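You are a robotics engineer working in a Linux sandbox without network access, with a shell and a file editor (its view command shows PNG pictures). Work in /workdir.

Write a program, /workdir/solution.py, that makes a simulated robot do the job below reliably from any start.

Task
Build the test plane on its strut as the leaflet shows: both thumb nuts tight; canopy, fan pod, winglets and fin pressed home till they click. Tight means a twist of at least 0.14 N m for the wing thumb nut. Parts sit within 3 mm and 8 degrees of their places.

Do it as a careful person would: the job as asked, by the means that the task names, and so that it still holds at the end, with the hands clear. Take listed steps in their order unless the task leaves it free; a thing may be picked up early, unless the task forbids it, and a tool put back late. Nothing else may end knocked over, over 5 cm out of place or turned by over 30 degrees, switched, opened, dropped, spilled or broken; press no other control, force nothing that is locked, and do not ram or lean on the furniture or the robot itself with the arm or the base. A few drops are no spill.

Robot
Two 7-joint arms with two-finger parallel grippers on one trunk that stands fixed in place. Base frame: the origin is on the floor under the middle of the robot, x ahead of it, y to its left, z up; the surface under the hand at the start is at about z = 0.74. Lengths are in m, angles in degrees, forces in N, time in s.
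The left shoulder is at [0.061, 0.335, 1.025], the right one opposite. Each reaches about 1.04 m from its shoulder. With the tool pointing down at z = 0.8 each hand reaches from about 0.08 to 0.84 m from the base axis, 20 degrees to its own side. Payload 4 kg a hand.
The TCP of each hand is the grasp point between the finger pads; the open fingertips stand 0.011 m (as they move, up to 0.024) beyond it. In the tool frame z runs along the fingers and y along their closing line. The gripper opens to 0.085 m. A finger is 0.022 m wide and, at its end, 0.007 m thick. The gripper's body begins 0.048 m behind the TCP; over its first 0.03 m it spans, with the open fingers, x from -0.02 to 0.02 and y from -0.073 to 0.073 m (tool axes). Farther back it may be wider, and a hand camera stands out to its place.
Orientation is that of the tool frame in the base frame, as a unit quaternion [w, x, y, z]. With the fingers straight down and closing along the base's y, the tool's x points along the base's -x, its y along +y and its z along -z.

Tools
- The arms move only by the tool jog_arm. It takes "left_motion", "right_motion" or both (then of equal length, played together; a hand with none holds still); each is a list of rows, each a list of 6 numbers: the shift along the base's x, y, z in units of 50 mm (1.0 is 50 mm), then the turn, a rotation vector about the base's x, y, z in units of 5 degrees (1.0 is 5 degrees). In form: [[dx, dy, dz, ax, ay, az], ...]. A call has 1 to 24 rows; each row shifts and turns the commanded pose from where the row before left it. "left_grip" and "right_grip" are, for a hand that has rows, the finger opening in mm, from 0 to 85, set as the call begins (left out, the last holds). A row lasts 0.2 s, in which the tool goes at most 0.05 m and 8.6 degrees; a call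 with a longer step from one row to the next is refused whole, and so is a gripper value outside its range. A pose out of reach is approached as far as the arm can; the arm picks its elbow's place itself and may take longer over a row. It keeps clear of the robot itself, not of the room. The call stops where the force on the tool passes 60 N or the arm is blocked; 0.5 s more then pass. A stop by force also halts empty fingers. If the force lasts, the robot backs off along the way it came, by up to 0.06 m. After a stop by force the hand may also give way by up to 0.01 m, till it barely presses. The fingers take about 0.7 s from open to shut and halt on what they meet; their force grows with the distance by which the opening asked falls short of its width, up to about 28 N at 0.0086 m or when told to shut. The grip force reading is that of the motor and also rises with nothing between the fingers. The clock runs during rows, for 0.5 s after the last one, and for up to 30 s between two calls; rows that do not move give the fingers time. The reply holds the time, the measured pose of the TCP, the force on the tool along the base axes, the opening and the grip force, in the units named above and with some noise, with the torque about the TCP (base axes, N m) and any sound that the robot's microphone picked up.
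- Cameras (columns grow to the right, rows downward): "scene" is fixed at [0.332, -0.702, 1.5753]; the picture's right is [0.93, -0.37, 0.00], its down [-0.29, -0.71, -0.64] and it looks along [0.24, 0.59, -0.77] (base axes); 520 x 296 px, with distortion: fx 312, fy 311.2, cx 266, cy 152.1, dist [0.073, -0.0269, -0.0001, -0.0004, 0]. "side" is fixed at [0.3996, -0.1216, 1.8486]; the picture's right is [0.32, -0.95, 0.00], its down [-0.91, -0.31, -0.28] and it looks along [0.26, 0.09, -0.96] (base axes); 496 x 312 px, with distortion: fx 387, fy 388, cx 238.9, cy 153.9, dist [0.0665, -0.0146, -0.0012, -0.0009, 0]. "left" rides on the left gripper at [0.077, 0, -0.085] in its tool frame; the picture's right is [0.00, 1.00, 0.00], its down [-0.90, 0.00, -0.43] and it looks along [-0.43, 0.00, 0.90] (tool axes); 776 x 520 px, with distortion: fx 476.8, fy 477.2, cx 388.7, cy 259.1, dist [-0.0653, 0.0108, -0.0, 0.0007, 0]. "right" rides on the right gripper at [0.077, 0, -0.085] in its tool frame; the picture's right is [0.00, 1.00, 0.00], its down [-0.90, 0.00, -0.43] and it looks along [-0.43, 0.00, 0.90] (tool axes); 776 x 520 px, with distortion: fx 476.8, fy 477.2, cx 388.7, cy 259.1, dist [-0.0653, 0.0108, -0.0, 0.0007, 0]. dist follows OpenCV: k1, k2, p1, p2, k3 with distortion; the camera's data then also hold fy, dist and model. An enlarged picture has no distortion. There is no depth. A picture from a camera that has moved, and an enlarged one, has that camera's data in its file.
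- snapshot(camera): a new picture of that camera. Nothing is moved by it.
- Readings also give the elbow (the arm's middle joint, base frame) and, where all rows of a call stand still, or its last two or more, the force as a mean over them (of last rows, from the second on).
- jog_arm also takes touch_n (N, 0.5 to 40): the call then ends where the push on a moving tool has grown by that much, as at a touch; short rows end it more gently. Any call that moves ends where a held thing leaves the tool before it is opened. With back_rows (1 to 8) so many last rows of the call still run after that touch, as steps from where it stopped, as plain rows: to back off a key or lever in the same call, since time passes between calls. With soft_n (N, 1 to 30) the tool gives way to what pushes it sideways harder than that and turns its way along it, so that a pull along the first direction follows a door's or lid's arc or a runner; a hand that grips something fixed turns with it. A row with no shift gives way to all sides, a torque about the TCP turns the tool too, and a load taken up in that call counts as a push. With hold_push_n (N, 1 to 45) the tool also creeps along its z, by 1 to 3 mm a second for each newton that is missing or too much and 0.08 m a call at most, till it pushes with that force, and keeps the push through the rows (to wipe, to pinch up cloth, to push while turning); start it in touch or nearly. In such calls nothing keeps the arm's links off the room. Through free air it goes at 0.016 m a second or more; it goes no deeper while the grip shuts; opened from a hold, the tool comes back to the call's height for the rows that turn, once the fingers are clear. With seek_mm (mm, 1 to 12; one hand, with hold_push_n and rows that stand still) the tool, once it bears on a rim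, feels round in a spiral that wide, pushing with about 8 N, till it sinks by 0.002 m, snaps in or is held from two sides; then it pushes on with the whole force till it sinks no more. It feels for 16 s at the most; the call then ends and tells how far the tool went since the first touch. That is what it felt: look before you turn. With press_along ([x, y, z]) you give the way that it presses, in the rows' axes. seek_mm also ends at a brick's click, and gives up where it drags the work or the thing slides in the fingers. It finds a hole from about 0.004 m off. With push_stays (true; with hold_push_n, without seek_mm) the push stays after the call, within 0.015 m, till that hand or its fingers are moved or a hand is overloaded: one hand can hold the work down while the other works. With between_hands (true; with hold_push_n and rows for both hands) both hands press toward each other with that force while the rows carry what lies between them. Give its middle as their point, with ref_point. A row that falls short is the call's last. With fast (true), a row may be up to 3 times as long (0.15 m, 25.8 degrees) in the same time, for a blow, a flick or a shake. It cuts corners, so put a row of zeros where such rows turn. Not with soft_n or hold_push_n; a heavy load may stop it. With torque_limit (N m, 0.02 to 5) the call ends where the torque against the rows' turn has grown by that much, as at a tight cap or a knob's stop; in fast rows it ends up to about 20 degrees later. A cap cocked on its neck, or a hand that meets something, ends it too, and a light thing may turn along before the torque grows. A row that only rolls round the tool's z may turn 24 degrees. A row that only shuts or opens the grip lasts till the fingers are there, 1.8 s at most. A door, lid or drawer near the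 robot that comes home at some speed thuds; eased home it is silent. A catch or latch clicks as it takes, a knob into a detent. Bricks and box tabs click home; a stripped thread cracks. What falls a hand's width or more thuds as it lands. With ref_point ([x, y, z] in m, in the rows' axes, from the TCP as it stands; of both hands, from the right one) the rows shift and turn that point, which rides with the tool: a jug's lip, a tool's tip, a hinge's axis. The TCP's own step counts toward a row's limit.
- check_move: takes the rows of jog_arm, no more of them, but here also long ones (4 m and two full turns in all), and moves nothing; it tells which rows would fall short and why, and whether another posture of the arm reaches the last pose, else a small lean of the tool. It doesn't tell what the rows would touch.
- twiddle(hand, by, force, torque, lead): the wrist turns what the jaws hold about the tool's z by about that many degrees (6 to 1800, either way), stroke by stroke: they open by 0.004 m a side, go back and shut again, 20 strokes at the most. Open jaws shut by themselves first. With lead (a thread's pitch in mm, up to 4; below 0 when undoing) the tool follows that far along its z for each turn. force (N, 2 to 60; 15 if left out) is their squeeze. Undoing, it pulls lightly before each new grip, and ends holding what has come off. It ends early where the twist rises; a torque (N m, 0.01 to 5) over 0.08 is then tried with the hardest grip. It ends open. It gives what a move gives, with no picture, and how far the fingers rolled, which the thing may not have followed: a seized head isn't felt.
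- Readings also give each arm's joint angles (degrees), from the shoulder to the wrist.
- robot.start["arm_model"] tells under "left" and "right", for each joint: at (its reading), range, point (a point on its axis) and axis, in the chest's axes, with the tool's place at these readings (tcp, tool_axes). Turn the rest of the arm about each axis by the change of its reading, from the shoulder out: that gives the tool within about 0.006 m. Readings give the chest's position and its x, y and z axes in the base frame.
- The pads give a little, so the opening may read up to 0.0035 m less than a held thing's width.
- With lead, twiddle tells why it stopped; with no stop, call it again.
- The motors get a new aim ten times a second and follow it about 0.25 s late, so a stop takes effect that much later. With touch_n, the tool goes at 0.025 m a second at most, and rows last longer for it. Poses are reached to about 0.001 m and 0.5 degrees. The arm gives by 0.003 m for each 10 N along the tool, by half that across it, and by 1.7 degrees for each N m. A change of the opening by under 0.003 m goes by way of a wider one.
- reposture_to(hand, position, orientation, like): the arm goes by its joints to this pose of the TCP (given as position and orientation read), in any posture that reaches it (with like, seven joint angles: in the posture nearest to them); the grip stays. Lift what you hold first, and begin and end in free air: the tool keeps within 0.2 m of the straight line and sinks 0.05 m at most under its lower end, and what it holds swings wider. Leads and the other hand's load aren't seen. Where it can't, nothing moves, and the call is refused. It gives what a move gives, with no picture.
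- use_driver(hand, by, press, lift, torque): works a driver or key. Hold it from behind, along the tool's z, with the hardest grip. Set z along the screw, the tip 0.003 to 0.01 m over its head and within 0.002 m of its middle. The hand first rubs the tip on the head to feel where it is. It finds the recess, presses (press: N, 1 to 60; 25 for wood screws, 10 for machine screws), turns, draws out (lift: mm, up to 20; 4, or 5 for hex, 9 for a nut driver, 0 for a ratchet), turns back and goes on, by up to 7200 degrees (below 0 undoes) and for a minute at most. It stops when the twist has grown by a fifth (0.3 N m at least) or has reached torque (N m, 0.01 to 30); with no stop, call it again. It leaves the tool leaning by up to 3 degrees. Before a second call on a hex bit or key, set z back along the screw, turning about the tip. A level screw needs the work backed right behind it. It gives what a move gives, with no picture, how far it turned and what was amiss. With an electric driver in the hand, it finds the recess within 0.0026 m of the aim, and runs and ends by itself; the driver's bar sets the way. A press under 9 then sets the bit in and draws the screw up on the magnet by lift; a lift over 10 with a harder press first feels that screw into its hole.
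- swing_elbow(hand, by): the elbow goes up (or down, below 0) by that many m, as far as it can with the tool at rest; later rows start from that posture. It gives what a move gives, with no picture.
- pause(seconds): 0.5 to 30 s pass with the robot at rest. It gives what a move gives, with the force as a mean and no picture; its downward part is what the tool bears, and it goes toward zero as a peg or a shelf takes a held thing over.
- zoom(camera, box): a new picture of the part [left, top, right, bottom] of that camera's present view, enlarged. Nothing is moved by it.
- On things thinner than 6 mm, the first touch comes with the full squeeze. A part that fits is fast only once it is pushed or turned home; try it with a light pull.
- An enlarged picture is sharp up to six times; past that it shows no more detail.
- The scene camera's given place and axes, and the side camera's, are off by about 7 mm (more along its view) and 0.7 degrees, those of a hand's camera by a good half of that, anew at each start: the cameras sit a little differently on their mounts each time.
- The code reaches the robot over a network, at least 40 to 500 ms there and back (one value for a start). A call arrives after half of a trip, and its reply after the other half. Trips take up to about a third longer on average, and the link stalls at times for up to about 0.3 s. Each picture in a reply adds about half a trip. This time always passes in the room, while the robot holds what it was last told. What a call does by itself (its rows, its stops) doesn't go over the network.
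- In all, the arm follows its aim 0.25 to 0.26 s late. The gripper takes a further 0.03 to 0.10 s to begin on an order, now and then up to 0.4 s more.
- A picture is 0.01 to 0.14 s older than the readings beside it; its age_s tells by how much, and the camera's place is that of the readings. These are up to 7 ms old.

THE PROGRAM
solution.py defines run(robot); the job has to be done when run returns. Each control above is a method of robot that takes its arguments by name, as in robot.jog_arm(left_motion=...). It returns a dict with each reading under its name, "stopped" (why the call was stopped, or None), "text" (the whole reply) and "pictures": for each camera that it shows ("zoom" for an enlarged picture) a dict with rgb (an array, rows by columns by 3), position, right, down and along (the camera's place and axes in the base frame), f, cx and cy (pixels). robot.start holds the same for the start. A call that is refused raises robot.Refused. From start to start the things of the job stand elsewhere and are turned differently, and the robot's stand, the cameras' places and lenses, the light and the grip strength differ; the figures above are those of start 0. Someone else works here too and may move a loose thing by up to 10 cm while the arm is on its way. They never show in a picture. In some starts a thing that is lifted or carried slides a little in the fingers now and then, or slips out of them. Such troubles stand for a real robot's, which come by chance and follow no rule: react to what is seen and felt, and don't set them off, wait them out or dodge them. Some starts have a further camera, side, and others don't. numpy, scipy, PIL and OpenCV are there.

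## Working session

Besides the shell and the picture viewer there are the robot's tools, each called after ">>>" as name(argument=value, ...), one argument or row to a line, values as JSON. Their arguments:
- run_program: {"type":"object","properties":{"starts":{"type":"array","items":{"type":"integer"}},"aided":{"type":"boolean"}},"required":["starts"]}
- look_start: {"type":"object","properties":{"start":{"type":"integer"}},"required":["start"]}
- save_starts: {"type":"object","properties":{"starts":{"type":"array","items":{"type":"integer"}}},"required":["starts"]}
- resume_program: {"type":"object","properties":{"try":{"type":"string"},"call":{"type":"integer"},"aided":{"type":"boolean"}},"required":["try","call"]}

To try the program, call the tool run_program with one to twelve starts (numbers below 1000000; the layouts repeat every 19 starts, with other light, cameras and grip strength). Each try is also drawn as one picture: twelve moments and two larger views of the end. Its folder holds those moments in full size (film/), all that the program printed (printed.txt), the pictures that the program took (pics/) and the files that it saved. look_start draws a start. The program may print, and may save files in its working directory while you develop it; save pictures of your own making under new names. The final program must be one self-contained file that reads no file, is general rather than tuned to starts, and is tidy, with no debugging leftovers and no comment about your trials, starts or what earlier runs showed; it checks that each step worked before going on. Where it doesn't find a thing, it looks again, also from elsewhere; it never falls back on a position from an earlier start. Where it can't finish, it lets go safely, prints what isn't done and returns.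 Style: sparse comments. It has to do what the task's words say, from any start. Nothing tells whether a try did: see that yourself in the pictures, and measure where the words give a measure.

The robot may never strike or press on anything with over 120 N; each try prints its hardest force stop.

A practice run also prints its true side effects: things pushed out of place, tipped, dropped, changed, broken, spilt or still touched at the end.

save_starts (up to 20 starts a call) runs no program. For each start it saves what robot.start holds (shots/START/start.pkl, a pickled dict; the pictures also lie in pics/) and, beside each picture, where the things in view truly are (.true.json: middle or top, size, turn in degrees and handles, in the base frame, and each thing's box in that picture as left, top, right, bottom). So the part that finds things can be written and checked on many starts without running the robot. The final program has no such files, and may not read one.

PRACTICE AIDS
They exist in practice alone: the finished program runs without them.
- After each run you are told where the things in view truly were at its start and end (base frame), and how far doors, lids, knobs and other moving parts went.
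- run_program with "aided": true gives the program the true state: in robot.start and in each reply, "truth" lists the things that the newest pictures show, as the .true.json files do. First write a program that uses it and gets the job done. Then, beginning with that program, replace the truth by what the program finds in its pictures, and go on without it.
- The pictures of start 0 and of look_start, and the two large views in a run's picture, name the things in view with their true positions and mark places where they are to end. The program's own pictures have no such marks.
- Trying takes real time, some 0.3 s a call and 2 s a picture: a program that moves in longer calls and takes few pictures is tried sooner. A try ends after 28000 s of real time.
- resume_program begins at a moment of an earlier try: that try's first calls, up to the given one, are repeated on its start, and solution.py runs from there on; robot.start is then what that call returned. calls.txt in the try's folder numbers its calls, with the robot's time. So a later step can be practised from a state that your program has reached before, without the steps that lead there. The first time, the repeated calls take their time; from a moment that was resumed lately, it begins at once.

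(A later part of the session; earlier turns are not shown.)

```bash
cd /workdir && cat src/f_plan.py
```

```text
# ---------------------------------------------------------------- planning

# The closing direction (degrees from the part's x) and its roll, the width, the middle of the grip, and a cost.
Pinch = collections.namedtuple("Pinch", "direction width middle cost roll", defaults=(0, 0))
ALL_ROUND = range(0, 180, 15)
PINCHES = {
    "nose weight": [Pinch(90, 22, (0, 0, 13)), Pinch(0, 14, (0, 0, 13), 0.1)],
    "battery": [Pinch(90, 23, (0, 0, 17)), Pinch(0, 44, (0, 0, 17), 0.2)],
    "receiver": [Pinch(90, 24, (0, 0, 17)), Pinch(0, 14, (0, 0, 17), 0.1)],
    "servo": [Pinch(90, 11.8, (2, 0, 14)), Pinch(0, 32, (0, 0, 18), 1),
              Pinch(0, 11.8, (5.5, 0, 32), 1.2), Pinch(90, 11.8, (5.5, 0, 32), 1.2)],
    "canopy": [Pinch(90, 38, (x, 0, 11), abs(x) / 30) for x in (0, -25, 25)],
    "tailplane": [Pinch(0, 40.4, (0, y, 9), abs(y) / 24) for y in (0, 14, -14, 24, -24)],
    "wing": [Pinch(90, 18, (-2, 0, 20)), Pinch(0, 40.5, (-2.2, 0, 20), 0.4)],
    "thumb nut": [Pinch(a, 19.7, (0, 0, 12)) for a in ALL_ROUND],
    "winglet": [Pinch(90, 4, (-5, 0, 24)), Pinch(0, 22, (-10.4, 0, 27), 0.7, 23), Pinch(0, 25, (-7, 0, 19), 0.8, 23)],
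    "fan pod": [Pinch(90, 30, (-2, 0, 31)), Pinch(0, 41.1, (0.5, 0, 31), 0.3)],
    "aerial": [Pinch(a, 9.8, (0, 0, 21)) for a in ALL_ROUND],
    "fin": [Pinch(90, 4, (-6, 0, 38)), Pinch(0, 29, (-8.7, 0, 45), 0.7, 14.5)],
}
# By how many degrees the closing line may be rolled and turned off a pinch when a part is only shifted.
ASKEW = {"nose weight": (10, 45), "battery": (20, 45), "receiver": (10, 45), "servo": (10, 45), "canopy": (30, 15),
         "tailplane": (0, 15), "wing": (10, 15), "thumb nut": (20, 0), "fan pod": (0, 45)}
# What may point up as a fallen part is set down on its way to standing upright, and once it has come to rest.
SIDES = [(up, up) for up in (EX, -EX, EY, -EY)]
HALFWAY = {"nose weight": SIDES, "battery": SIDES, "receiver": SIDES, "servo": SIDES[2:], "fan pod": SIDES[2:],
           "thumb nut": [(turn(EZ, a) @ EX,) * 2 for a in range(0, 360, 30)],
           "canopy": [(turn(EY, a) @ EZ, EZ) for a in (65, -65)],
           **dict.fromkeys(PLATES, [(EY, EY), (turn(EX, -12) @ EZ, EY)])}
PAD = np.array([(s * x, 0, z) for s in (1, -1) for x, z in ((7, 9), (9.8, 7.8), (11, 5), (11, -28))]) * MM


class Place:
    """Where a part goes on its base (mm). It enters by `depth`, the pads keep `low` over the part's foot, and it
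    is let go `short` of its place. A part that clicks can be pressed at the point `press`."""

    def __init__(self, kind, base, at, depth, low, short=0, spins=(0,), press=None):
        self.kind, self.base, self.T = kind, base, pose(np.array(at) * MM)
        self.depth, self.low, self.short = depth * MM, low * MM, short * MM
        self.spins, self.press, self.clicks = spins, press, press is not None


def leaflet():
    """The places in the order of the leaflet's steps."""
    either, round_ = (0, 180), range(0, 360, 30)
    tailplane = Place("tailplane", None, (TAIL_X, 0, 0), 8, 0.5)
    wing = Place("wing", None, (STUD_X, 0, 0), 22, 10)
    return [Place("nose weight", None, (127.35, 0, -7), 12.3, 12, 2.5, either),
            Place("battery", None, (TRAY_X, 0, -13.7), 19, 17, 4, either),
            Place("receiver", None, (58.8, 0, -13.7), 19, 17, 4, either),
            *[Place("servo", None, (x, 0, -15), 15, 17.5) for x in (-56.35, -92.4)],
            Place("canopy", None, (TRAY_X, 0, 0), 16, 3, press=(0, 0, 23)),
            tailplane, wing,
            *[Place("thumb nut", None, (STUD_X, y, 9.2), 13, 3.5, 4.9, round_) for y in (STUD_Y, -STUD_Y)],
            *[Place("winglet", wing, (-4.1, y, 4.4), 6.3, 7.5, press=(-12.5, 0, 38.1)) for y in (-141.2, 141.2)],
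            Place("fan pod", wing, (-2.1, 0, 12.2), 10.4, 18, press=(-2, 0, 46)),
            Place("aerial", None, (-117.5, 0, -9.6), 9.6, 12, 0, round_),
            Place("fin", tailplane, (0, 0, -7.9), 12.4, 22, press=(-12, 0, 68.5))]


class Grasp:
    """A pose of the tool in a part's frame. A grasp that is not `square` to the part only serves to shift it."""

    def __init__(self, T, width, cost, square=True):
        self.T, self.width, self.cost, self.square = T, width, cost, square

    def fitted(self, shape):
        """The grasp centred on what lies between the pads, if they would hold that."""
        points = apply(inv(self.T), shape.skin) / MM - [0, 0, tip_beyond(self.width)]
        held, beside = (points[within(points, [-9 - m, -42, -35], [9 + m, 42, m - 1.5])] for m in (0, 3))
        if not len(held) or np.ptp(held[:, 1]) < 0.6 * self.width:
            return None
        if self.square:
            return self
        held, beside = (p[np.abs(p[:, 1]) < self.width / 2 + 12] for p in (held, beside))
        low, high = held[:, 1].min(initial=0), held[:, 1].max(initial=0)
        if not low < -2 < 2 < high or high - low < 0.6 * self.width or np.ptp(beside[:, 1]) > high - low + 2.5:
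            return None
        if abs(held[held[:, 1] > high - 0.7, 2].mean() - held[held[:, 1] < low + 0.7, 2].mean()) > 0.7 * (high - low):
            return None
        shift = 0, (low + high) / 2, tip_beyond(self.width) - tip_beyond(high - low)
        return Grasp(self.T @ pose(np.array(shift) * MM), high - low, self.cost, False)


def grasps(part, ups, low=None, askew=((0, 0, 0),)):
    """The part's pinches at all leans. The pads keep off a table under each of `ups`, and over the level `low`."""
    floors = [(up, (part.shape.corners @ up).min() + 0.7 * MM) for up in ups] + [(EZ, low)] * (low is not None)
    leans = np.array([[turn(EY, lean) @ turn(EZ, flip) @ UPRIGHT for flip in (0, 180)] for lean in range(-180, 180, 5)])
    found = []
    for (direction, width, middle, cost, own_roll), (roll, skew, slide) in itertools.product(PINCHES[part.kind], askew):
        square = not (roll or skew or slide)
        R = turn(EZ, direction - 90 + skew) @ turn(EX, own_roll + roll) @ leans[::2 - square].reshape(-1, 3, 3)
        R = R[np.all([-R[:, :, 2] @ up > np.cos(np.radians(STEEPEST)) for up, _ in floors], 0)]
        if part.kind in ROUND and square:
            R = R[np.all([np.abs(R[:, :, 1] @ up) < 0.1 for up in ups if abs(up[2]) < 0.9] + [np.ones(len(R))], 0)]
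        pads = np.vstack([PAD + EY * side * (width / 2 + 11) * MM for side in (1, -1)])
        at = (middle + slide * R[:, :, 0]) * MM
        for up, level in floors * 2:
            way = up - R[:, :, 1] * (R[:, :, 1] @ up)[:, None]
            at += way * (np.maximum(level - at @ up - (up @ R @ pads.T).min(1), 0) / (way @ up))[:, None]
        at += R[:, :, 2] * (9 - tip_beyond(width)) * MM
        cost += abs(roll) / 25 + abs(skew) / 60 + abs(slide) / 15 + 0.5 * (not square)
        body = gripper(round(width + 8)).corners.T
        clear = np.all([at @ up + (up @ R @ body).min(1) > level - 0.7 * MM for up, level in floors[:len(ups)]], 0)
        found += [Grasp(pose(p, r), width, cost, square) for p, r in zip(at[clear], R[clear])]
    return found


def stands(kind, lying):
    """What may point up as a part is next set down, and after that."""
    best = EY if kind in PLATES else EZ
    ways = [(EZ, EZ)] * (kind in ASKEW) + HALFWAY.get(kind, [])
    return [(up, landed) for up, landed in ways if up is EZ or angle(up, best) < angle(lying, best) - 30]


def steps(poses):
    """Poses along straight lines, closely spaced where the tool is low."""
    found = []
    for A, B in zip(poses, poses[1:]):
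        n = int(norm(B[:3, 3] - A[:3, 3]) / (9 * MM if A[2, 3] < poses[0][2, 3] + 0.022 else 18 * MM)) + 1
        found += [shifted(A, (B - A)[:3, 3] * i / n) for i in range(1, n + 1)]
    return found


class Way:
    """Poses of the tool from a part outwards, with the opening of the fingers."""

    def __init__(self, poses, opening, cost):
        self.poses, self.opening, self.cost = poses, opening, cost


class Space:
    """The room that the things leave for a hand and its load."""
    ROOMY = 5 * MM

    def __init__(self, things, floor):
        self.points = np.vstack([apply(T, shape.skin) for shape, T in things])
        self.floor = floor

    def gap(self, poses, shape, least, on_floor):
        """The least gap of the shape at poses that differ by shifts; the search ends once it is under `least`."""
        gap, R = self.ROOMY, poses[0][:3, :3]
        sample = shape.sample @ R.T
        if on_floor is not None and any(self.floor.gap_under(sample + T[:3, 3]) < on_floor for T in poses):
            return -1
        points, shifts = self.points @ R, np.array([T[:3, 3] for T in poses]) @ R
        first, last = shifts.min(0), shifts.max(0)
        points = points[within(points, shape.corners.min(0) + first - gap, shape.corners.max(0) + last + gap)]
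        for solid in shape.solids:
            low, high = solid.corners.min(0), solid.corners.max(0)
            swept = points[within(points, low + first - gap, high + last + gap)]
            for shift in shifts if len(swept) else ():
                near = swept[within(swept, low + shift - gap, high + shift + gap)] - shift
                gap = np.min((near @ solid.planes[:, :3].T + solid.planes[:, 3]).max(1), initial=gap)
                if gap < least:
                    return gap
        return gap

    def cramp(self, gap):
        return (1 - gap / self.ROOMY) ** 2

    def open_way(self, hand, T, width, extras):
        """How open fingers get to and from a pose."""
        back, best = -T[:3, 2], None
        routes = [[0.07 * back]]
        if back[2] < 0.99:
            aside = unit(back * [1, 1, 0])
            routes += [[0.07 * EZ], [0.07 * aside + 4 * MM * EZ], [0.02 * back, 0.06 * aside + 0.03 * back],
                       [0.01 * back, 0.15 * aside + 0.01 * back]]
        if self.gap([T], gripper(round(width)), 0.2 * MM, 0.2 * MM) < 0.2 * MM:
            return None
        for (i, extra), (j, route) in itertools.product(enumerate(extras), enumerate(routes)):
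            cost, opening = 0.3 * i + 0.1 * j, round(width + extra)
            if best is None or cost < best.cost:
                poses = [T, shifted(T, route[0] * 0.025 / norm(route[0]))] + [shifted(T, shift) for shift in route]
                poses = [T] + [hand.within_reach(P) for P in poses[1 + (len(route) > 1):]]
                gap = self.gap([T, *steps(poses + [hand.overhead(poses[-1])])], gripper(opening), 1 * MM, 0)
                if gap >= 1 * MM and (best is None or cost + self.cramp(gap) < best.cost):
                    best = Way(poses, opening, cost + self.cramp(gap))
        return best

    def laden_way(self, hand, T, grasp, shape, depth):
        """How a held part gets clear: straight up, or a little up and then aside."""
        rise = max(depth, 3 * MM) + 4 * MM
        routes = [[(rise + 0.012) * EZ]]
        if not depth:
            sides = sorted((turn(EZ, a) @ EX for a in range(0, 360, 30)), key=lambda side: side @ T[:3, 2])
            routes += [[z * EZ, z * EZ + far * side] for far in (0.04, 0.08) for z in (0.02, 8 * MM) for side in sides]
            routes += [[4 * MM * EZ, 4 * MM * EZ + 0.15 * side] for side in sides[:3]]
        for i, route in enumerate(routes):
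            poses = [T] + [shifted(T, shift) for shift in route]
            if min(map(hand.spare, poses)) < 4 * MM:
                continue
            path = steps(poses + [hand.overhead(poses[-1])])
            clear = [P @ inv(grasp.T) for P in path if P[2, 3] > poses[1][2, 3] - (1e-6 if i else 0.012)]
            gap = self.gap(clear, shape, 1.5 * MM, 0 if i else None)
            if gap >= 1.5 * MM:
                gap = min(gap + 2 * MM, self.gap(path, gripper(round(grasp.width)), 1 * MM, 0))
                if gap >= 1 * MM:
                    return Way(poses, grasp.width, 0.4 * (i > 0) + 0.5 * self.cramp(gap))
        return None

    def visit(self, hand, grasp, shape, T, depth=0.0, extras=(14, 8)):
        """The ways with open and with laden fingers for a part that stands at T."""
        empty = self.open_way(hand, T @ grasp.T, grasp.width, extras)
        laden = empty and self.laden_way(hand, T @ grasp.T, grasp, shape, depth)
        return laden and (empty, laden)


class Move:
    """One hand takes a part to `goal`, a place or a spot on the mat. Without a grasp, it drags the part there."""

    def __init__(self, hand, grasp, pick, goal, put, cost, offset=None):
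        self.hand, self.grasp, self.pick, self.goal, self.put, self.offset = hand, grasp, pick, goal, put, offset
        self.cost, self.landing = cost + sum(way.cost for way in pick + put), goal


class Planner:
    def __init__(self, scene, hands):
        self.scene, self.hands = scene, hands

    def space(self, part, without=(), extra=()):
        return Space(self.scene.things([part, *without]) + list(extra), self.scene.floor)

    def endings(self, part, place, up):
        """The grasps with which the arms can bring the part to its place, with the turn it then has there."""
        seat = shifted(self.scene.seat(place), place.short * EZ)
        choice, found = [g for g in grasps(part, [up], place.low) if g.cost < 1], []
        for hand, spin in itertools.product(self.hands, place.spins) if choice else ():
            offset = pose(R=turn(EZ, spin))
            goal = seat @ offset
            costs = hand.strain(goal @ np.array([g.T for g in choice]))
            found += [(cost + g.cost, hand, g, offset, goal) for cost, g in zip(costs, choice) if cost < np.inf]
        return sorted(found, key=lambda ending: ending[0])

    def rated(self, options, T):
        """(cost, hand, grasp, ...) tuples, in order of cost once the strain of taking the part at T is added."""
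        found = []
        for hand in self.hands:
            own = [option for option in options if option[1] is hand]
            costs = hand.strain(T @ np.array([option[2].T for option in own])) if own else ()
            found += [(option[0] + cost, *option[1:]) for option, cost in zip(own, costs) if cost < np.inf]
        return sorted(found, key=lambda option: option[0])

    def direct(self, part, T, place, space, endings):
        """The best single carry from T to the place, if there is one."""
        best, limit, picks = None, np.inf, {}
        for cost, hand, grasp, offset, goal in self.rated(endings, T):
            if cost >= limit:
                break
            if (hand, grasp) not in picks:
                picks[hand, grasp] = grasp.fitted(part.shape) and space.visit(hand, grasp, part.shape, T, part.depth)
            pick = picks[hand, grasp]
            put = pick and space.visit(hand, grasp, part.shape, goal, place.depth - place.short + 3 * MM, (8,))
            if put:
                move = Move(hand, grasp, pick, goal, put, cost, offset)
                if move.cost < limit:
                    best, limit = move, move.cost - 0.1
        return best

    def picks(self, part, space, up, most=6):
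        """The best ways of lifting the part that let it be set down again with `up` upwards."""
        roll, skew = ASKEW.get(part.kind, (0, 0))
        ups, found = [part.T[2, :3]] + [up] * int(angle(part.T[2, :3], up) > 30), []
        ways = sorted(itertools.product(range(-roll, roll + 1, 10), range(-skew, skew + 1, 15), (0, 6, -6)), key=any)
        for askew in ways[:1], ways[1:] * (len(ups) == 1):
            options = [(g.cost + angle(g.T[:3, 2], -up) / 100, hand, g)
                       for g in grasps(part, ups, None, askew) for hand in self.hands]
            for cost, hand, grasp in self.rated(options, part.T):
                if len(found) >= most and cost > min(pick[0] for pick in found):
                    break
                grasp = grasp.fitted(part.shape)
                pick = grasp and space.visit(hand, grasp, part.shape, part.T)
                if pick:
                    found.append((cost + pick[0].cost + pick[1].cost, hand, grasp, pick))
            if min((pick[0] for pick in found), default=9) < 1:
                break
        return sorted(found, key=lambda pick: pick[0])[:most]

    def spots(self, part, hand, towards):
        """Roomy spots on the mat in easy reach of the hand, those nearest to a point first."""
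        floor = self.scene.floor
        room = floor.room(self.scene.things([part]) + self.scene.planned())[::5, ::5].ravel()
        points = floor.points[::5, ::5].reshape(-1, 3)
        need = 0.035 + min(part.shape.radius, 0.05)
        cost = norm(points - towards) + 4 * np.maximum(need + 0.03 - room, 0)
        cost[(room < need - 0.015) | (np.abs(norm(points[:, :2] - hand.shoulder[:2]) - 0.54) > 0.2)] = np.inf
        for _ in range(8):
            if cost.min() < np.inf:
                point = points[cost.argmin()]
                cost[norm(points - point) < 0.05] = np.inf
                yield point

    def placings(self, part, space, hand, grasp, carried, landed, spots, onward):
        """Poses at the spots to set the part down in, with their ways; those first that ease the onward grasps."""
        options = []
        for i, point in enumerate(spots):
            goals = np.array([part.shape.resting(carried, yaw, point) for yaw in range(0, 360, 30)])
            for goal, strain in zip(goals, hand.strain(goals @ grasp.T)):
                if strain < np.inf:
                    later = self.rated(onward, part.shape.landed(goal, landed))
                    options.append((strain + (later[0][0] if later else 9) + i / 30, goal))
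        for _, goal in sorted(options, key=lambda option: option[0])[:8]:
            put = space.visit(hand, grasp, part.shape, goal, extras=(14,))
            if put:
                yield goal, put

    def turn_costs(self, part, T, space, turns, spots):
        """The costs of those among the easiest turnings of the part, from T, for which there is room."""
        for cost, hand, grasp, up, landed in self.rated(turns, T)[:6]:
            if space.visit(hand, grasp, part.shape, T):
                if any(self.placings(part, space, hand, grasp, up, landed, spots[hand], ())):
                    yield cost

    def relay(self, part, place, without=()):
        """A carry to a spot on the mat from which the part gets to its place, or at least nearer to that."""
        space, later = self.space(part, without), self.space(part, without, self.scene.planned(place))
        lying, fallback, towards = part.T[2, :3], None, np.r_[0.5, self.scene.seat(place)[1, 3] / 2, TABLE_Z]
        spots = {hand: list(self.spots(part, hand, towards)) for hand in self.hands}
        # Shifting a fallen part as it lies is the last resort, but comes first off the plane or after a miss.
        ways, plain_first = stands(part.kind, lying), part.missed != (part.T[2, 3] > TABLE_Z + 0.07)
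        if angle(lying, EZ) > 30:
            ways.insert(0 if plain_first else len(ways), (lying, max(part.stances, key=lambda up: up @ lying)))
        for up, landed in ways:
            picks = [] if fallback and (plain_first or up is lying) else self.picks(part, space, up)
            endings = picks and self.endings(part, place, landed)
            turns = [(3 + g.cost, hand, g, *stand) for stand in stands(part.kind, landed) if picks and landed is not EZ
                     for g in grasps(part, [landed, stand[0]]) for hand in self.hands]
            for onward, (cost, hand, grasp, pick) in itertools.product(filter(None, (endings[:60], turns)), picks):
                carried = up if grasp.square else lying
                for goal, put in self.placings(part, space, hand, grasp, carried, landed, spots[hand], onward):
                    move = Move(hand, grasp, pick, goal, put, cost - pick[0].cost - pick[1].cost)
                    move.landing = part.shape.landed(goal, landed)
                    if onward is turns:
                        more = next(self.turn_costs(part, move.landing, later, turns, spots), None)
                    else:
                        last = self.direct(part, move.landing, place, later, endings)
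                        more = last and last.cost
                    if more is not None:
                        move.cost += more
                        return move
                    if angle(lying, landed) > 30 or norm(goal[:3, 3] - part.T[:3, 3]) > 0.1:
                        fallback = fallback or move
        if fallback:
            fallback.cost += 9
        return fallback

    def pulls(self, part, space):
        """The best shifts of the part over the mat, out to where there is more room, after their costs."""
        floor, found = self.scene.floor, []
        room = floor.room(self.scene.things([part]))
        for far, yaw in itertools.product((0.04, 0.07, 0.1), range(0, 360, 20)):
            pull = turn(EZ, yaw) @ EX * far
            path = [shifted(part.T, pull * u + 2 * MM * EZ) for u in np.linspace(0.15, 1, 10)]
            if space.gap(path, part.shape, 0, 0) >= 0:
                easy = min(abs(norm((part.centre + pull - hand.shoulder)[:2]) - 0.54) for hand in self.hands)
                gain = 40 * min(room[floor.cell(part.centre + pull)], 0.06) - 10 * part.on_edge * pull @ part.T[:3, 2]
                found.append((8 * (far + easy) - gain, pull))
        return sorted(found, key=lambda rated: rated[0])[:24]

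    def touches(self, part, pull):
        """Where fingertips can start to shift the part, behind it or on top: a cost, the point and its way."""
        skin = apply(part.T, part.shape.skin)
        top = skin[skin[:, 2] > skin[:, 2].max() - 1.5 * MM]
        for far, side in (0, EX), (0.5, EX), (0.5, -EX), (0.5, EY), (0.5, -EY):
            yield 1.2 + far, top.mean(0) + far * (top[(top @ side).argmax()] - top.mean(0)) + 3 * MM * EZ, pull
        way, side = unit(pull), unit(cross(EZ, pull))
        along, across = (skin - part.centre) @ way, (skin - part.centre) @ side
        for share in (0, 0.45, -0.45) * (not part.on_edge):
            aside = share * across.max()
            point = part.centre + aside * side + (along[np.abs(across - aside) < 8 * MM].min() - 0.022) * way
            yield abs(share), np.r_[point[:2], TABLE_Z + 1.5 * MM], pull + 0.012 * way

    def drag(self, part):
        """A shift of the part with the shut fingers."""
        space, whole, fingers, turns = self.space(part), self.space(None), gripper(0), []
        for lean, yaw, spin in itertools.product(range(0, 61, 15), range(0, 360, 20), range(0, 360, 60)):
            R = turn(EZ, yaw) @ turn(EY, lean) @ turn(EZ, spin) @ UPRIGHT
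            corners = fingers.corners @ R.T
            tip = corners[corners[:, 2] < corners[:, 2].min() + 0.5 * MM].mean(0)
            if (lean or not spin) and norm(tip) < 0.03:
                turns.append(pose(-tip, R))
        options, ways = [], {}
        for (cost, pull), hand in itertools.product(self.pulls(part, space), self.hands):
            for more, point, stroke in self.touches(part, pull):
                starts, ends = (pose(at) @ np.array(turns) for at in (point, point + stroke))
                costs = cost + more + np.maximum(hand.strain(starts), hand.strain(ends))
                options += [(*option, hand, pull) for option in zip(costs, starts, ends) if option[0] < np.inf]
        best = None
        for cost, start, end, hand, pull in sorted(options, key=lambda option: option[0]):
            if best and cost > best.cost - 0.2:
                break
            key = hand, start.tobytes()
            way = ways[key] = ways[key] if key in ways else whole.open_way(hand, start, 0, (0,))
            free = way and space.gap(steps([start, end]), fingers, 1 * MM, 0) >= 1 * MM
            out = free and space.open_way(hand, end, 0, (0,))
            if out and (not best or cost + way.cost + out.cost < best.cost):
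                best = Move(hand, None, (way,), shifted(part.T, pull), (out,), cost)
        return best

    def next_move(self, part, place, without=()):
        endings = self.endings(part, place, part.T[2, :3])
        move = self.direct(part, part.T, place, self.space(part, without), endings)
        if (move is None or move.cost > 2) and not part.depth:
            relay = self.relay(part, place, without)
            if relay and (move is None or relay.cost + 0.7 < move.cost):
                return relay
        return move

    def place_for(self, part):
        return next(p for p in self.scene.places if p.kind == part.kind and p not in self.scene.filled)

    def loose(self, point, radius):
        """The parts that lie within a radius of a point, the nearest first."""
        gaps = [(norm(apply(p.T, p.shape.sample)[:, :2] - point[:2]).min(), p) for p in self.scene.parts
                if p.T is not None and not p.mounted and not p.depth]
        return [p for gap, p in sorted(gaps, key=lambda pair: pair[0]) if gap < radius]

    def clearing(self, part, place):
        """A part to be shifted first, with its move: one that the mounted part would shut in."""
        seat = self.scene.seat(place)
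        outline = apply(seat, part.shape.sample)
        for other in self.loose(seat[:3, 3], part.shape.radius + 0.09) if part.kind in PROPPED else ():
            if other is not part and norm(outline[:, :2] - other.centre[:2]).min() < 0.09:
                upright = angle(other.T[:3, 2], EZ) < 30
                then = upright and self.picks(other, self.space(other, [part], [(part.shape, seat)]), EZ, 1)
                now = then and self.picks(other, self.space(other), EZ, 1)
                if then and then[0][0] < max([0.8] + [pick[0] + 0.4 for pick in now]):
                    continue
                move = self.relay(other, self.place_for(other)) or (not then and self.drag(other))
                if move:
                    return other, move
        return None

    def choose(self, place):
        """The part to be moved next for this place, with its move."""
        parts = [p for p in self.scene.parts if p.kind == place.kind and p.T is not None and not p.mounted]
        moves = [(part, move) for part in parts for move in [self.next_move(part, place)] if move]
        if moves:
            part, move = min(moves, key=lambda pair: pair[1].cost)
            return (move.offset is not None and self.clearing(part, place)) or (part, move)
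        for part in parts:
            for other in self.loose(part.centre, part.shape.radius + 0.08):
                if other is not part and self.next_move(part, place, [other]):
                    move = self.relay(other, self.place_for(other))
                    if move:
                        return other, move
        return next(((part, move) for part in parts if not part.depth for move in [self.drag(part)] if move), None)
```

```bash
cd /workdir && cat src/g_build.py
```

```text
# ---------------------------------------------------------------- the job

NUT_WIDTH, TIGHT, MOST_TRIES = 19.7, 0.2, 24


class Builder:
    def __init__(self, robot):
        self.ear = Ear()
        self.hands = [Hand(robot, side, robot.start, self.ear) for side in ("left", "right")]
        self.places, self.scene, self.planner = leaflet(), None, None
        self.wide_views, self.tight = [], set()

    # Looking

    def use(self, hand):
        for other in self.hands:
            if other is not hand and norm(other.aim[:3, 3] - other.home[:3, 3]) > 0.02:
                other.travel([other.home])
        return hand

    def nearer_first(self, point):
        return sorted(self.hands, key=lambda hand: norm(point - hand.shoulder))

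    def look(self, target, distance, yaw, lean, hands=None, radius=None):
        """A picture of the target from the side `yaw`, or None if no hand gets there."""
        for hand in hands or self.nearer_first(target):
            T = hand.viewpoint(target, distance, yaw, lean)
            if T is None:
                continue
            way = steps([T, hand.overhead(T)])
            if self.planner and self.planner.space(None).gap(way, gripper(85), 0, 0.01) < 4 * MM:
                continue
            try:
                self.use(hand).travel([T], grip=85)
            except Trouble:
                continue
            if radius:
                return hand.picture(target, radius)
            view = hand.picture()
            view.known = self.scene.things() if self.scene else []
            self.wide_views.append(view)
            return view
        return None

    def overviews(self, plane):
        for along, x in ((-0.43, 0.42), (-0.27, 0.5), (-0.3, 0.77), (0.27, 0.77), (0.29, 0.48)):
            yield np.r_[x, plane[1, 3] + along, TABLE_Z], 0.42, 0, 20

    def survey(self):
        for hand in sorted(self.hands, key=lambda hand: abs(hand.at[1, 3] - hand.shoulder[1])):
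            hand.reposture(hand.viewpoint(np.r_[0.62, 0.8 * hand.shoulder[1], TABLE_Z], 0.5, 0, 25.4))
            self.wide_views.append(hand.picture())
        plane = find_fuselage(self.wide_views)
        for y in (0, 0.5, -0.5):
            if plane is None:
                self.look(np.r_[0.62, y, TABLE_Z], 0.42, 0, 20)
                plane = find_fuselage(self.wide_views)
        if plane is None:
            raise Trouble("the fuselage is not to be seen")
        fits, overviews = [], list(self.overviews(plane))
        for hand in self.hands[::-1]:
            for overview in [o for o in overviews if self.nearer_first(o[0])[0] is hand]:
                self.look(*overview)
            for aside in (0, 25, -25):
                for yaw, distance in ((-125, 0.3), (-45, 0.19), (45, 0.3), (125, 0.19)):
                    self.look(plane[:3, 3], distance, heading(plane[:3, 3] - hand.shoulder) + yaw + aside, 0, [hand])
                fit = calibrate([view for view in self.wide_views if view.mount is hand.mount], plane)
                if fit.score > 0.45:
                    break
            fits.append(fit)
        if min(fit.score for fit in fits) < 0.3:
            raise Trouble("the cameras' pictures do not fit the fuselage")
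        plane = shifted(fits[0].T, (fits[1].T - fits[0].T)[:3, 3] / 2)
        for hand, fit in zip(self.hands[::-1], fits):
            hand.offset = (fit.T - plane)[:3, 3] * [1, 1, 0]
            hand.aim = shifted(hand.aim, -hand.offset)
            for view in self.wide_views:
                if view.mount is hand.mount:
                    view.stated = shifted(view.stated, -hand.offset)
        scene = self.scene = Scene(plane, self.places, self.wide_views)
        scene.find_rack(self.wide_views)
        for part in scene.parts[::-1]:
            scene.find_racked(part, self.wide_views)
        for part in scene.parts:
            if part.kind in ASKEW:
                scene.recognise(part, self.wide_views)
        scene.map_floor()
        self.planner = Planner(scene, self.hands)

    def lookouts(self, near):
        plane = self.scene.plane
        if near is not None:
            for yaw in (0, 90, -90):
                yield np.r_[near[:2], TABLE_Z], 0.3, yaw, 15 * (not yaw)
        yield from self.overviews(plane)
        for yaw, along in itertools.product((180, 90, -90, 0), (-0.15, 0.1)):
            yield apply(plane, [along, 0, -DECK_HEIGHT]), 0.3, yaw, -15
        for x, along in itertools.product((0.36, 0.92), (-0.45, -0.15, 0.15, 0.4)):
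            yield np.r_[x, plane[1, 3] + along, TABLE_Z], 0.36, 0, 20

    def search(self, part):
        """Looks for a lost part where it was last, then everywhere."""
        scene, views, rays, tried, near = self.scene, [], [], [], part.last_seen
        place = self.planner.place_for(part)
        if near is not None and norm((scene.seat(place)[:3, 3] - near)[:2]) < 0.05 and place is self.next_task()[1]:
            self.finish(part, place)
        for view in filter(None, (self.look(*lookout) for lookout in self.lookouts(near) if part.T is None)):
            views.append(view)
            if scene.rack is None:
                scene.find_rack(views)
            scene.find_racked(part, views)
            if part.T is None and part.kind in PROPPED and not part.fell and len(views) > 1:
                scene.recognise(part, views[-4:])
            latest = scene.rays(part, view)
            islands = [point for _, point in scene.islands(part, {view: view.uncovered(scene.things([part]))})]
            for point in scene.sightings(part, latest, rays)[:3] + islands[:2]:
                if part.T is None and sum(norm(point - other) < 0.015 for other in tried) < 2:
                    tried.append(point)
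                    self.examine(part, point, views)
            rays += latest
        part.sought = part.T is None
        scene.map_floor()

    def examine(self, part, point, views):
        """Takes close views of what may be the part."""
        views = best_views(views, part.shape, pose(point - part.shape.middle), self.scene.things([part]), 3)
        lying, loose = self.scene.guesses(part, point, views)
        score, T = max(lying + loose, key=lambda guess: guess[0], default=(0, None))
        if score > 0.4:
            part.T = T
            views = itertools.islice(self.close_views(part, EY, -5, 0.5), 4)
            views = list(itertools.islice((view for view in views if self.scene.rays(part, view)), 2))
            part.T = None
            if len(views) > 1:
                self.scene.identify(part, point, views)

    def close_views(self, part, side, lean, share=0.7):
        """Enlarged views of the part, first from one side of it and the opposite one, then from others."""
        others, taken = self.scene.things([part]), []
        for more, yaw in itertools.product((0, 15), (0, 180, 25, 155, -25, 205, 60, 120, -60, 240)):
            outlook = part.centre, 0.2 + 0.6 * part.shape.radius, heading(side) + yaw, lean + more
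            for hand in self.nearer_first(part.centre):
                T = hand.viewpoint(*outlook)
                if T is None:
                    continue
                lens = hand.lens
                lens.stated = T @ CAMERA_IN_TOOL
                open_ = self.scene.floor.gap_under(np.linspace(part.centre, lens.T[:3, 3], 30)[8:]) > 0.012
                new = all(angle(lens.T[:3, 2], view.T[:3, 2]) > 25 for view in taken)
                if open_ and new and shown_share(lens, part.shape, part.T, others) > share:
                    view = self.look(*outlook, [hand], part.shape.radius + 0.01)
                    if view:
                        taken.append(view)
                        yield view
                        break

    def study(self, part):
        """Sees from its flanks which end of the canopy slopes more, or how a wing or tailplane leans."""
        scene, canopy, views = self.scene, part.kind == "canopy", []
        for view in self.close_views(part, part.T[:3, int(canopy)], -25 if canopy else -5):
            views.append(view)
            if canopy or len(views) > 1:
                best, other = scene.either_end(part, part.T, views, [6, 4, 3] * (not canopy) + [2, 1.5, 1, 0.7])
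                if best.score < 0.3:
                    part.lose(part.centre)
                    raise Trouble(f"the {part.kind} has moved")
                if best.score > other.score + 0.08 / len(views) or not canopy:
                    scene.settle(part, best.T, views)
                    part.studied = True
                    return

    def find_top(self, part):
        """Sees by its label which way up a fallen brick is."""
        for view in self.close_views(part, part.T[:3, 2] + 0.01 * EX, -25 * (abs(part.T[2, 2]) < 0.7)):
            for T, other in itertools.permutations(part.T @ twin for twin in twins(part.kind)):
                label = find_edges(view, LABELS[part.kind], T, 0.7 * MM, self.scene.things([part]))
                if label and len(label.at) > 10 and unit(view.T[:3, 3] - part.centre) @ T[:3, 2] > 0.5:
                    part.T, part.studied = T if label.strength.mean() > 0.4 else other, True
                    return

    # Handling

    def leave(self, hand, way):
        """Opens the fingers and withdraws them."""
        hand.grip(max(way.opening, hand.opening + 7))
        shift = (hand.at - way.poses[0])[:3, 3]
        hand.follow([(hand.within_reach(shifted(T, shift)), 20 * MM) for T in way.poses[1:]])

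    def pick(self, part, move):
        """Takes the part; gives the poses by which it is to be lifted."""
        hand, (way, out), planned, grasp = self.use(move.hand), move.pick, part.T, move.grasp
        hand.travel(way.poses[-1:], grip=way.opening)
        if not self.scene.check(part, hand.picture(part.centre, part.shape.radius + 0.02)):
            part.lose(part.centre)
            raise Trouble(f"the {part.kind} has moved")
        distance, turning = apart(planned, part.T)
        if distance > 4 * MM or turning > 5:
            raise Trouble(f"the {part.kind} lies otherwise than planned")
        goal, *poses = [hand.within_reach(part.T @ inv(planned) @ T, 3 * MM) for T in way.poses]
        gap = self.scene.floor.gap_under(apply(goal, gripper(round(grasp.width)).corners))
        flat = apply(part.T, part.shape.corners)[:, 2].max() < TABLE_Z + 11 * MM
        goal = shifted(goal, EZ * np.clip((0.4 - 0.8 * flat) * MM - gap, -2 * MM * flat, 2 * MM))
        near = shifted(goal, 5 * MM * unit((poses[0] - goal)[:3, 3]))
        if hand.follow([(T, 8 * MM) for T in poses[-2::-1] + [near]], rest=0, touch_n=4):
            if hand.line(goal, 2.5 * MM, rest=0, touch_n=4):
                hand.home_in(goal, 1.1 * MM)
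        reached = apart(hand.at, goal)[0] < 3 * MM
        if reached:
            hand.shut()
        widths = [grasp.width + 3 * (not grasp.square)]
        widths += [pinch.width for pinch in PINCHES[part.kind] if move.offset is None]
        wedge = 6 * (part.kind in PLATES and grasp.width > 5)
        if not reached or not max(1.5, min(widths) - 3.5 - 1.5 * wedge) < hand.opening < widths[0] + 3 + wedge:
            hand.failed.append(goal)
            part.missed = not part.missed
            hand.grip(way.opening)
            hand.follow([(T, 20 * MM) for T in poses])
            part.lose(part.centre)
            raise Trouble(f"the fingers missed the {part.kind}")
        part.missed, shift = False, (hand.at - out.poses[0])[:3, 3]
        return [hand.within_reach(pose(T[:3, 3] + shift, hand.aim[:3, :3]), 3 * MM) for T in out.poses[1:]]

    def in_hand(self, hand, part, view, margin=0.25):
        """The held part's pose in the tool frame. It counts as slid if that fits the view better by the margin."""
        axes, closing, T = np.kron(np.eye(2), hand.at[:3, :3]), hand.at[:3, 1], hand.at @ part.hold
        slack = axes * [1.5e-3, 5e-4, 2e-4, 0.004, 0.05 if part.kind in PROPPED else 0.01, 0.004]
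        starts = [shifted(T, closing * y * MM) for y in (0, 1, -1)]
        edge_on = part.kind in PLATES and hand.opening < 8
        if part.kind in PLATES and not edge_on:
            # Held by its edges, a plate settles along their wedge and turns in its own plane.
            wedge = T[:3, 2] - closing * (closing @ T[:3, 2])
            starts += [shifted(T, wedge * along * MM) for along in (3, -3, -6, -9, -12)]
            slack = np.c_[slack, np.r_[wedge, 0, 0, 0] * 1.5e-3, np.r_[0, 0, 0, T[:3, 1]] * 0.05]
        firm = max((fit_edges([view], part.shape, start, slack, [2.5, 1.5, 1, 0.7, 0.5]) for start in starts),
                   key=lambda fit: fit.score - 10 * apart(fit.T, T)[0])
        T = shifted(T, closing * (closing @ (firm.T - T)[:3, 3]))
        starts = [shifted(T, -EZ * drop * MM) for drop in (0, 4, 8)]
        starts += [turned(T, turn(closing, a), hand.at[:3, 3]) for a in (10, -10, 20, -20) if not edge_on]
        slack = np.c_[axes * [5e-4, 5e-4, 5e-4, 0.006, 0.006 if edge_on else 0.1, 0.006], 3e-3 * np.eye(6)[2]]
        slid = max((fit_edges([view], part.shape, start, slack, [4, 3, 2, 1.5, 1, 0.7, 0.5]) for start in starts),
                   key=lambda fit: fit.score * min(fit.count, 40))
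        return inv(hand.at) @ (slid if slid.score > max(firm.score + margin, 0.7) and slid.count >= 25 else firm).T

    def lower(self, part, move):
        """Sets the held part down at the move's goal."""
        hand, goal = move.hand, move.goal @ inv(part.hold)
        if hand.line(shifted(goal, 6 * MM * EZ), 5 * MM, rest=0, touch_n=2):
            hand.line(shifted(goal, -2 * MM * EZ), 1.5 * MM, touch_n=1.5)
        hand.check_load()
        self.leave(hand, move.put[0])
        self.scene.settle(part, move.landing, [], part.depth)
        view = hand.picture(part.centre, part.shape.radius + 0.03)
        if not (move.grasp.square and apart(move.goal, move.landing)[1] < 30 and self.scene.check(part, view)):
            studied, before = part.studied, part.T
            part.lose(part.centre)
            if not part.fell and part.kind in ASKEW:
                self.scene.recognise(part, [view])
            if studied and part.kind == "canopy" and part.T is not None:
                part.T = min(part.T, part.shape.end_for_end(part.T), key=lambda T: apart(T, before)[1])
                part.studied = True

    def set_down(self, part, move):
        if move.grasp.square:
            view = move.hand.picture(apply(move.hand.at @ part.hold, part.shape.middle), part.shape.radius + 0.02)
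            part.hold = self.in_hand(move.hand, part, view)
        part.depth = 0.0
        self.lower(part, move)

    def aim_at(self, part, place, move, margin):
        """Measures the held part against its place; gives the pose of the tool that seats it, and the way up."""
        hand, scene = move.hand, self.scene
        between = (apply(hand.at @ part.hold, part.shape.middle) + scene.seat(place)[:3, 3]) / 2
        view = hand.picture(between, max(part.shape.radius, 0.04) + 0.02)
        hold = self.in_hand(hand, part, view, margin)
        base = scene.aligned(place, view, [(part.shape, hand.at @ hold)])
        seat = shifted(base @ place.T, place.short * EZ) @ move.offset
        return seat @ inv(hold), seat[:3, 2]

    def insert(self, part, place, move):
        """Brings the held part into its place and pushes it home."""
        hand, travel = move.hand, place.depth - place.short
        for attempt, margin in enumerate((0.25 - 0.15 * part.fell, 0.03, 1, 0.03)):
            goal, up = self.aim_at(part, place, move, margin)
            for feel in (False, True):
                hand.line(shifted(goal, (travel + 2.5 * MM) * up), 10 * MM, rest=0, touch_n=8)
                hand.check_load()
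                hand.line(shifted(goal, -2 * MM * up * (not place.short)), 2.5 * MM, touch_n=4)
                hand.check_load()
                touch = (hand.at - goal)[:3, 3] @ up
                if feel and touch > (2 * MM if place.clicks else 0.3 * travel) and not self.clicked():
                    hand.push(-up, 8, seek_mm=2.5)
                    hand.check_load()
                height, aside = (hand.at - goal)[:3, 3] @ up, norm(cross((hand.at - goal)[:3, 3], up))
                if self.clicked() or (height < max(0.6 * travel, touch - 0.5 * travel) and aside < 5 * MM):
                    if hand.force @ up < -2:
                        hand.push(-up, 2)
                    self.push_till_click(hand, -up, (10, 16) if place.clicks else (8,) * int(height > 1.5 * MM))
                    sunk = feel or (hand.at - goal)[:3, 3] @ up < 0.3 * travel
                    if self.clicked() or (attempt and feel if place.clicks else sunk):
                        return
            hand.line(hand.within_reach(shifted(goal, (travel + 15 * MM) * EZ), 3 * MM), 10 * MM, touch_n=12)
            hand.check_load()
        raise Trouble(f"the {part.kind} does not go into its place")

    def mount(self, part, place, move):
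        self.ear.clicks = min(self.ear.clicks, self.scene.catches())
        self.insert(part, place, move)
        self.leave(move.hand, move.put[0])
        if not self.finish(part, place, heading(move.offset[:3, 0]), move.hand):
            part.balked = part.fell and part.kind in ASKEW
            raise Trouble(f"the {part.kind} is not home")

    def clicked(self):
        return self.ear.clicks > self.scene.catches()

    def push_till_click(self, hand, direction, forces):
        start = hand.at
        for force in forces:
            if not self.clicked() and (hand.at - start)[:3, 3] @ direction < 0.012:
                hand.push(direction, force)

    def over(self, point, opening):
        """The hand that gets its fingertips to the point with the least lean, and its pose."""
        options = []
        for hand, tilt in itertools.product(self.hands, np.arange(0, 25, 0.5)):
            arm = point - hand.shoulder
            R = turn(unit(cross(arm, EZ)), tilt) @ turn(EZ, heading(arm)) @ UPRIGHT
            T = pose(point - tip_beyond(opening) * MM * R[:, 2], R)
            options.append((hand.strain(T) + tilt, hand, T))
        return min(options, key=lambda option: option[0])[1:]

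    def press(self, part, place):
        """Presses on the part with the fingertips until there is a click."""
        hand, T = self.over(apply(part.T, np.array(place.press) * MM), 1)
        self.use(hand).travel([hand.within_reach(shifted(T, 12 * MM * EZ), 3 * MM)], grip=1)
        if not hand.line(shifted(T, -4 * MM * EZ), 2 * MM, touch_n=2):
            self.push_till_click(hand, -EZ, (10, 18, 26))
        hand.line(hand.within_reach(shifted(hand.at, 0.05 * EZ)))

    def finish(self, part, place, spin=0, hand=None):
        """Makes sure that a part that was let go at its place is home; tells whether it is."""
        T = shifted(self.scene.seat(place), EZ * place.short * (part.kind == "thumb nut")) @ pose(R=turn(EZ, spin))
        home = (place.clicks and self.clicked()) or self.sits(part, place, T, hand)
        if place.clicks:
            if not self.clicked() and part.T is not None:
                self.press(part, place)
            home = self.clicked()
            if home:
                self.scene.settle(part, T, [], place.depth)
            elif part.T is not None:
                self.sits(part, place, T)
        if home:
            self.scene.fill(place, part)
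            for hand in self.hands:
                hand.failed = []
        return home

    def recheck(self):
        """After a catch has popped, presses the part home again or counts it as not mounted."""
        scene = self.scene
        for place, part in list(scene.filled.items()):
            if place.clicks and self.ear.clicks < scene.catches():
                if self.sits(part, place, scene.seat(place)):
                    self.press(part, place)
                else:
                    scene.empty(place)
        self.ear.clicks = max(self.ear.clicks, scene.catches())

    def sits(self, part, place, T, hand=None):
        """Measures the part against its base, first from where the hand is; tells whether it is at T."""
        self.scene.settle(part, T, [], place.depth)
        plate, best = part.kind in PLATES, None
        first = [hand.picture(part.centre, max(part.shape.radius, 0.04) + 0.02)] if hand and not plate else []
        for view in itertools.chain(first, itertools.islice(self.close_views(part, T[:3, 1], -25 * plate, 0.3), 2)):
            found = self.scene.in_place(part, place, view)
            best = found if found is not None else best
            if found is not None and apart(found, T)[0] < 2.2 * MM and angle(found[:3, 2], T[:3, 2]) < 6:
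                part.T = found
                return True
        part.T = best
        if best is None:
            part.lose(T[:3, 3])
        return False

    def shift(self, part, place, move):
        hand = move.hand
        way_out = self.pick(part, move)
        start, hold = part.T, inv(hand.at) @ part.T
        if move.grasp.square:
            hold = turned(hold, swing(hold[:3, :3] @ move.grasp.T[:3, 1], EY), np.zeros(3))
            hold = shifted(hold, -EY * (hold @ move.grasp.T)[1, 3])
        part.T, part.hold = None, hold
        try:
            try:
                hand.carry(move.put[1].poses[:0:-1], way_out)
                if move.offset is None:
                    self.set_down(part, move)
                else:
                    self.mount(part, place, move)
            except Dropped:
                raise
            except Trouble:
                hand.failed.append(move.put[0].poses[0])
                if hand.load:
                    hand.carry(move.pick[1].poses[:0:-1])
                    self.lower(part, Move(hand, move.grasp, move.pick, start, move.pick, 0))
                raise
        except Trouble as trouble:
            if hand.load:
                if not isinstance(trouble, Dropped):
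                    self.let_go(hand)
                part.lose(hand.at[:3, 3])
                part.fell, hand.load = True, 0
            raise

    def drag(self, part, move):
        hand, (way,), (out,) = self.use(move.hand), move.pick, move.put
        part.lose(apply(move.goal, part.shape.middle))
        hand.travel(way.poses[-1:], grip=1)
        hand.failed.append(way.poses[0])
        if hand.follow([(T, 8 * MM) for T in way.poses[-2::-1]], touch_n=4) or apart(hand.at, way.poses[0])[0] < 4 * MM:
            stroke = (out.poses[0] - way.poses[0])[:3, 3]
            if apply(way.poses[0], gripper(0).corners)[:, 2].min() < TABLE_Z + 4 * MM:
                hand.line(shifted(hand.aim, stroke), 5 * MM, touch_n=6)
            else:
                hand.push(-EZ, 3)
                hand.line(shifted(hand.aim, stroke), 5 * MM, hold_push_n=3, press_along=[0, 0, -1])
            hand.aim = hand.at
            way = out
        shift = (hand.at - way.poses[0])[:3, 3]
        hand.follow([(hand.within_reach(shifted(T, shift)), 10 * MM) for T in way.poses[1:]], touch_n=10)

    def let_go(self, hand):
        """Lowers what the hand holds until it touches, and leaves it there."""
        hand.line(shifted(hand.aim, EZ * (TABLE_Z - hand.aim[2, 3])), 10 * MM, touch_n=2)
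        hand.grip(hand.opening + 12)
        hand.line(hand.overhead(hand.at))

    def tighten(self, place):
        nut, seat = self.scene.filled[place], self.scene.seat(place)
        height = max((nut.T - seat)[2, 3], 0)
        hand, T = self.over(seat[:3, 3] + (5.5 * MM + height) * EZ, NUT_WIDTH)
        low = shifted(T, -height * EZ)
        wide, light, tight = NUT_WIDTH + 6.5, NUT_WIDTH - 3.5, False
        back = low @ pose(R=turn(EZ, -90))
        self.use(hand).travel([hand.within_reach(shifted(back, 0.035 * EZ))], grip=wide + 4)
        if not hand.line(shifted(back, height * EZ), 5 * MM, touch_n=4):
            hand.line(hand.within_reach(shifted(back, 0.06 * EZ)))
            raise Trouble("the fingers do not get round the thumb nut")
        for stroke in range(30):
            hand.home_in(shifted(back, height * EZ), 0.9 * MM)
            if not hand.roll(180, light, torque_limit=0.06) or stroke > 14:
                hand.grip(wide)
                hand.line(shifted(low, height * EZ))
                tight = hand.twist(TIGHT)
            height = max(height - THREAD_PITCH / 2, 0)
            if tight:
                break
            hand.roll(-90 - (heading((inv(low) @ hand.aim)[:3, 0]) + 135) % 360 + 135, wide)
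        hand.line(hand.within_reach(shifted(hand.at, 0.06 * EZ)))
        if not (self.sits(nut, place, seat, hand) and tight):
            if nut.T is None:
                self.scene.empty(place)
            raise Trouble("a thumb nut does not get tight")
        self.tight.add(place)

    def step(self, place):
        """One move towards filling the place."""
        scene = self.scene
        parts = [p for p in scene.parts if p.kind == place.kind and not p.mounted]
        for part in scene.parts:
            if part.T is None and (not part.sought or part is parts[0] and all(p.T is None for p in parts)):
                self.search(part)
        if place in scene.filled:
            return
        part = next((p for p in parts if p.T is not None), None)
        if part is None:
            raise Trouble(f"the {place.kind} is not to be found")
        doubtful = part.kind == "canopy" or (part.kind in LABELS and part.fell)
        if not part.studied and (doubtful or part.kind in PROPPED):
            (self.find_top if part.kind in LABELS else self.study)(part)
        # A part whose attitude is in doubt is first put where it can be seen better.
        unsure = doubtful and not part.studied
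        balked, part.balked = part.balked and not part.depth and part.T[2, 3] > TABLE_Z + 0.05, False
        relay = (unsure or balked) and self.planner.relay(part, place)
        choice = (part, relay) if relay or unsure else self.planner.choose(place)
        if not choice or not choice[1]:
            part.lose(part.centre)
            raise Trouble(f"no way to take the {place.kind}")
        if choice[1].grasp:
            self.shift(choice[0], place, choice[1])
        else:
            self.drag(*choice)

    def next_task(self):
        nuts = [place for place in self.scene.places if place.kind == "thumb nut"]
        for place in self.scene.places:
            if place not in self.scene.filled:
                return self.step, place
            for nut in nuts[::-1] if place is nuts[-1] else ():
                if nut not in self.tight:
                    return self.tighten, nut
        return None

    def inspect(self):
        """Looks over the finished plane; gives a new task if a part has gone from it."""
        view = self.look(self.scene.plane[:3, 3], 0.38, 0, 0)
        for place, part in list(self.scene.filled.items()) if view else ():
            if place.clicks or part.kind == "aerial":
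                alike, area = likeness([(view, view.uncovered([]))], part.shape, part.T, False)
                if area > 100 * MM ** 2 and alike < 0.15:
                    self.scene.empty(place)
                    part.lose(part.centre)
        return self.next_task()

    def build(self):
        tries = collections.Counter()
        while task := self.next_task() or self.inspect():
            tries[task] += 1
            if tries[task] > MOST_TRIES:
                raise Trouble(f"the {task[1].kind} does not get done")
            for action in functools.partial(*task), self.recheck:
                try:
                    action()
                except Trouble as trouble:
                    print("Trying again:", trouble)

    def withdraw(self):
        for hand in self.hands:
            try:
                if hand.load:
                    self.let_go(hand)
                if hand.at[2, 3] < TRAVEL_Z + 0.05:
                    hand.travel([hand.home])
            except Trouble as trouble:
                print("Not withdrawn:", trouble)

    def not_done(self):
        filled = self.scene.filled if self.scene else ()
        loose = [place for place in self.places if place.kind == "thumb nut" and place not in self.tight]
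        return ([f"{place.kind} not mounted" for place in self.places if place not in filled]
                + ["thumb nut not tight"] * len(loose))


def run(robot):
    builder = Builder(robot)
    try:
        builder.survey()
        builder.build()
    except Exception as error:
        print(f"Giving up: {error!r}")
    builder.withdraw()
    print("Not done: " + ", ".join(builder.not_done()) if builder.not_done() else "The test plane is built.")
```

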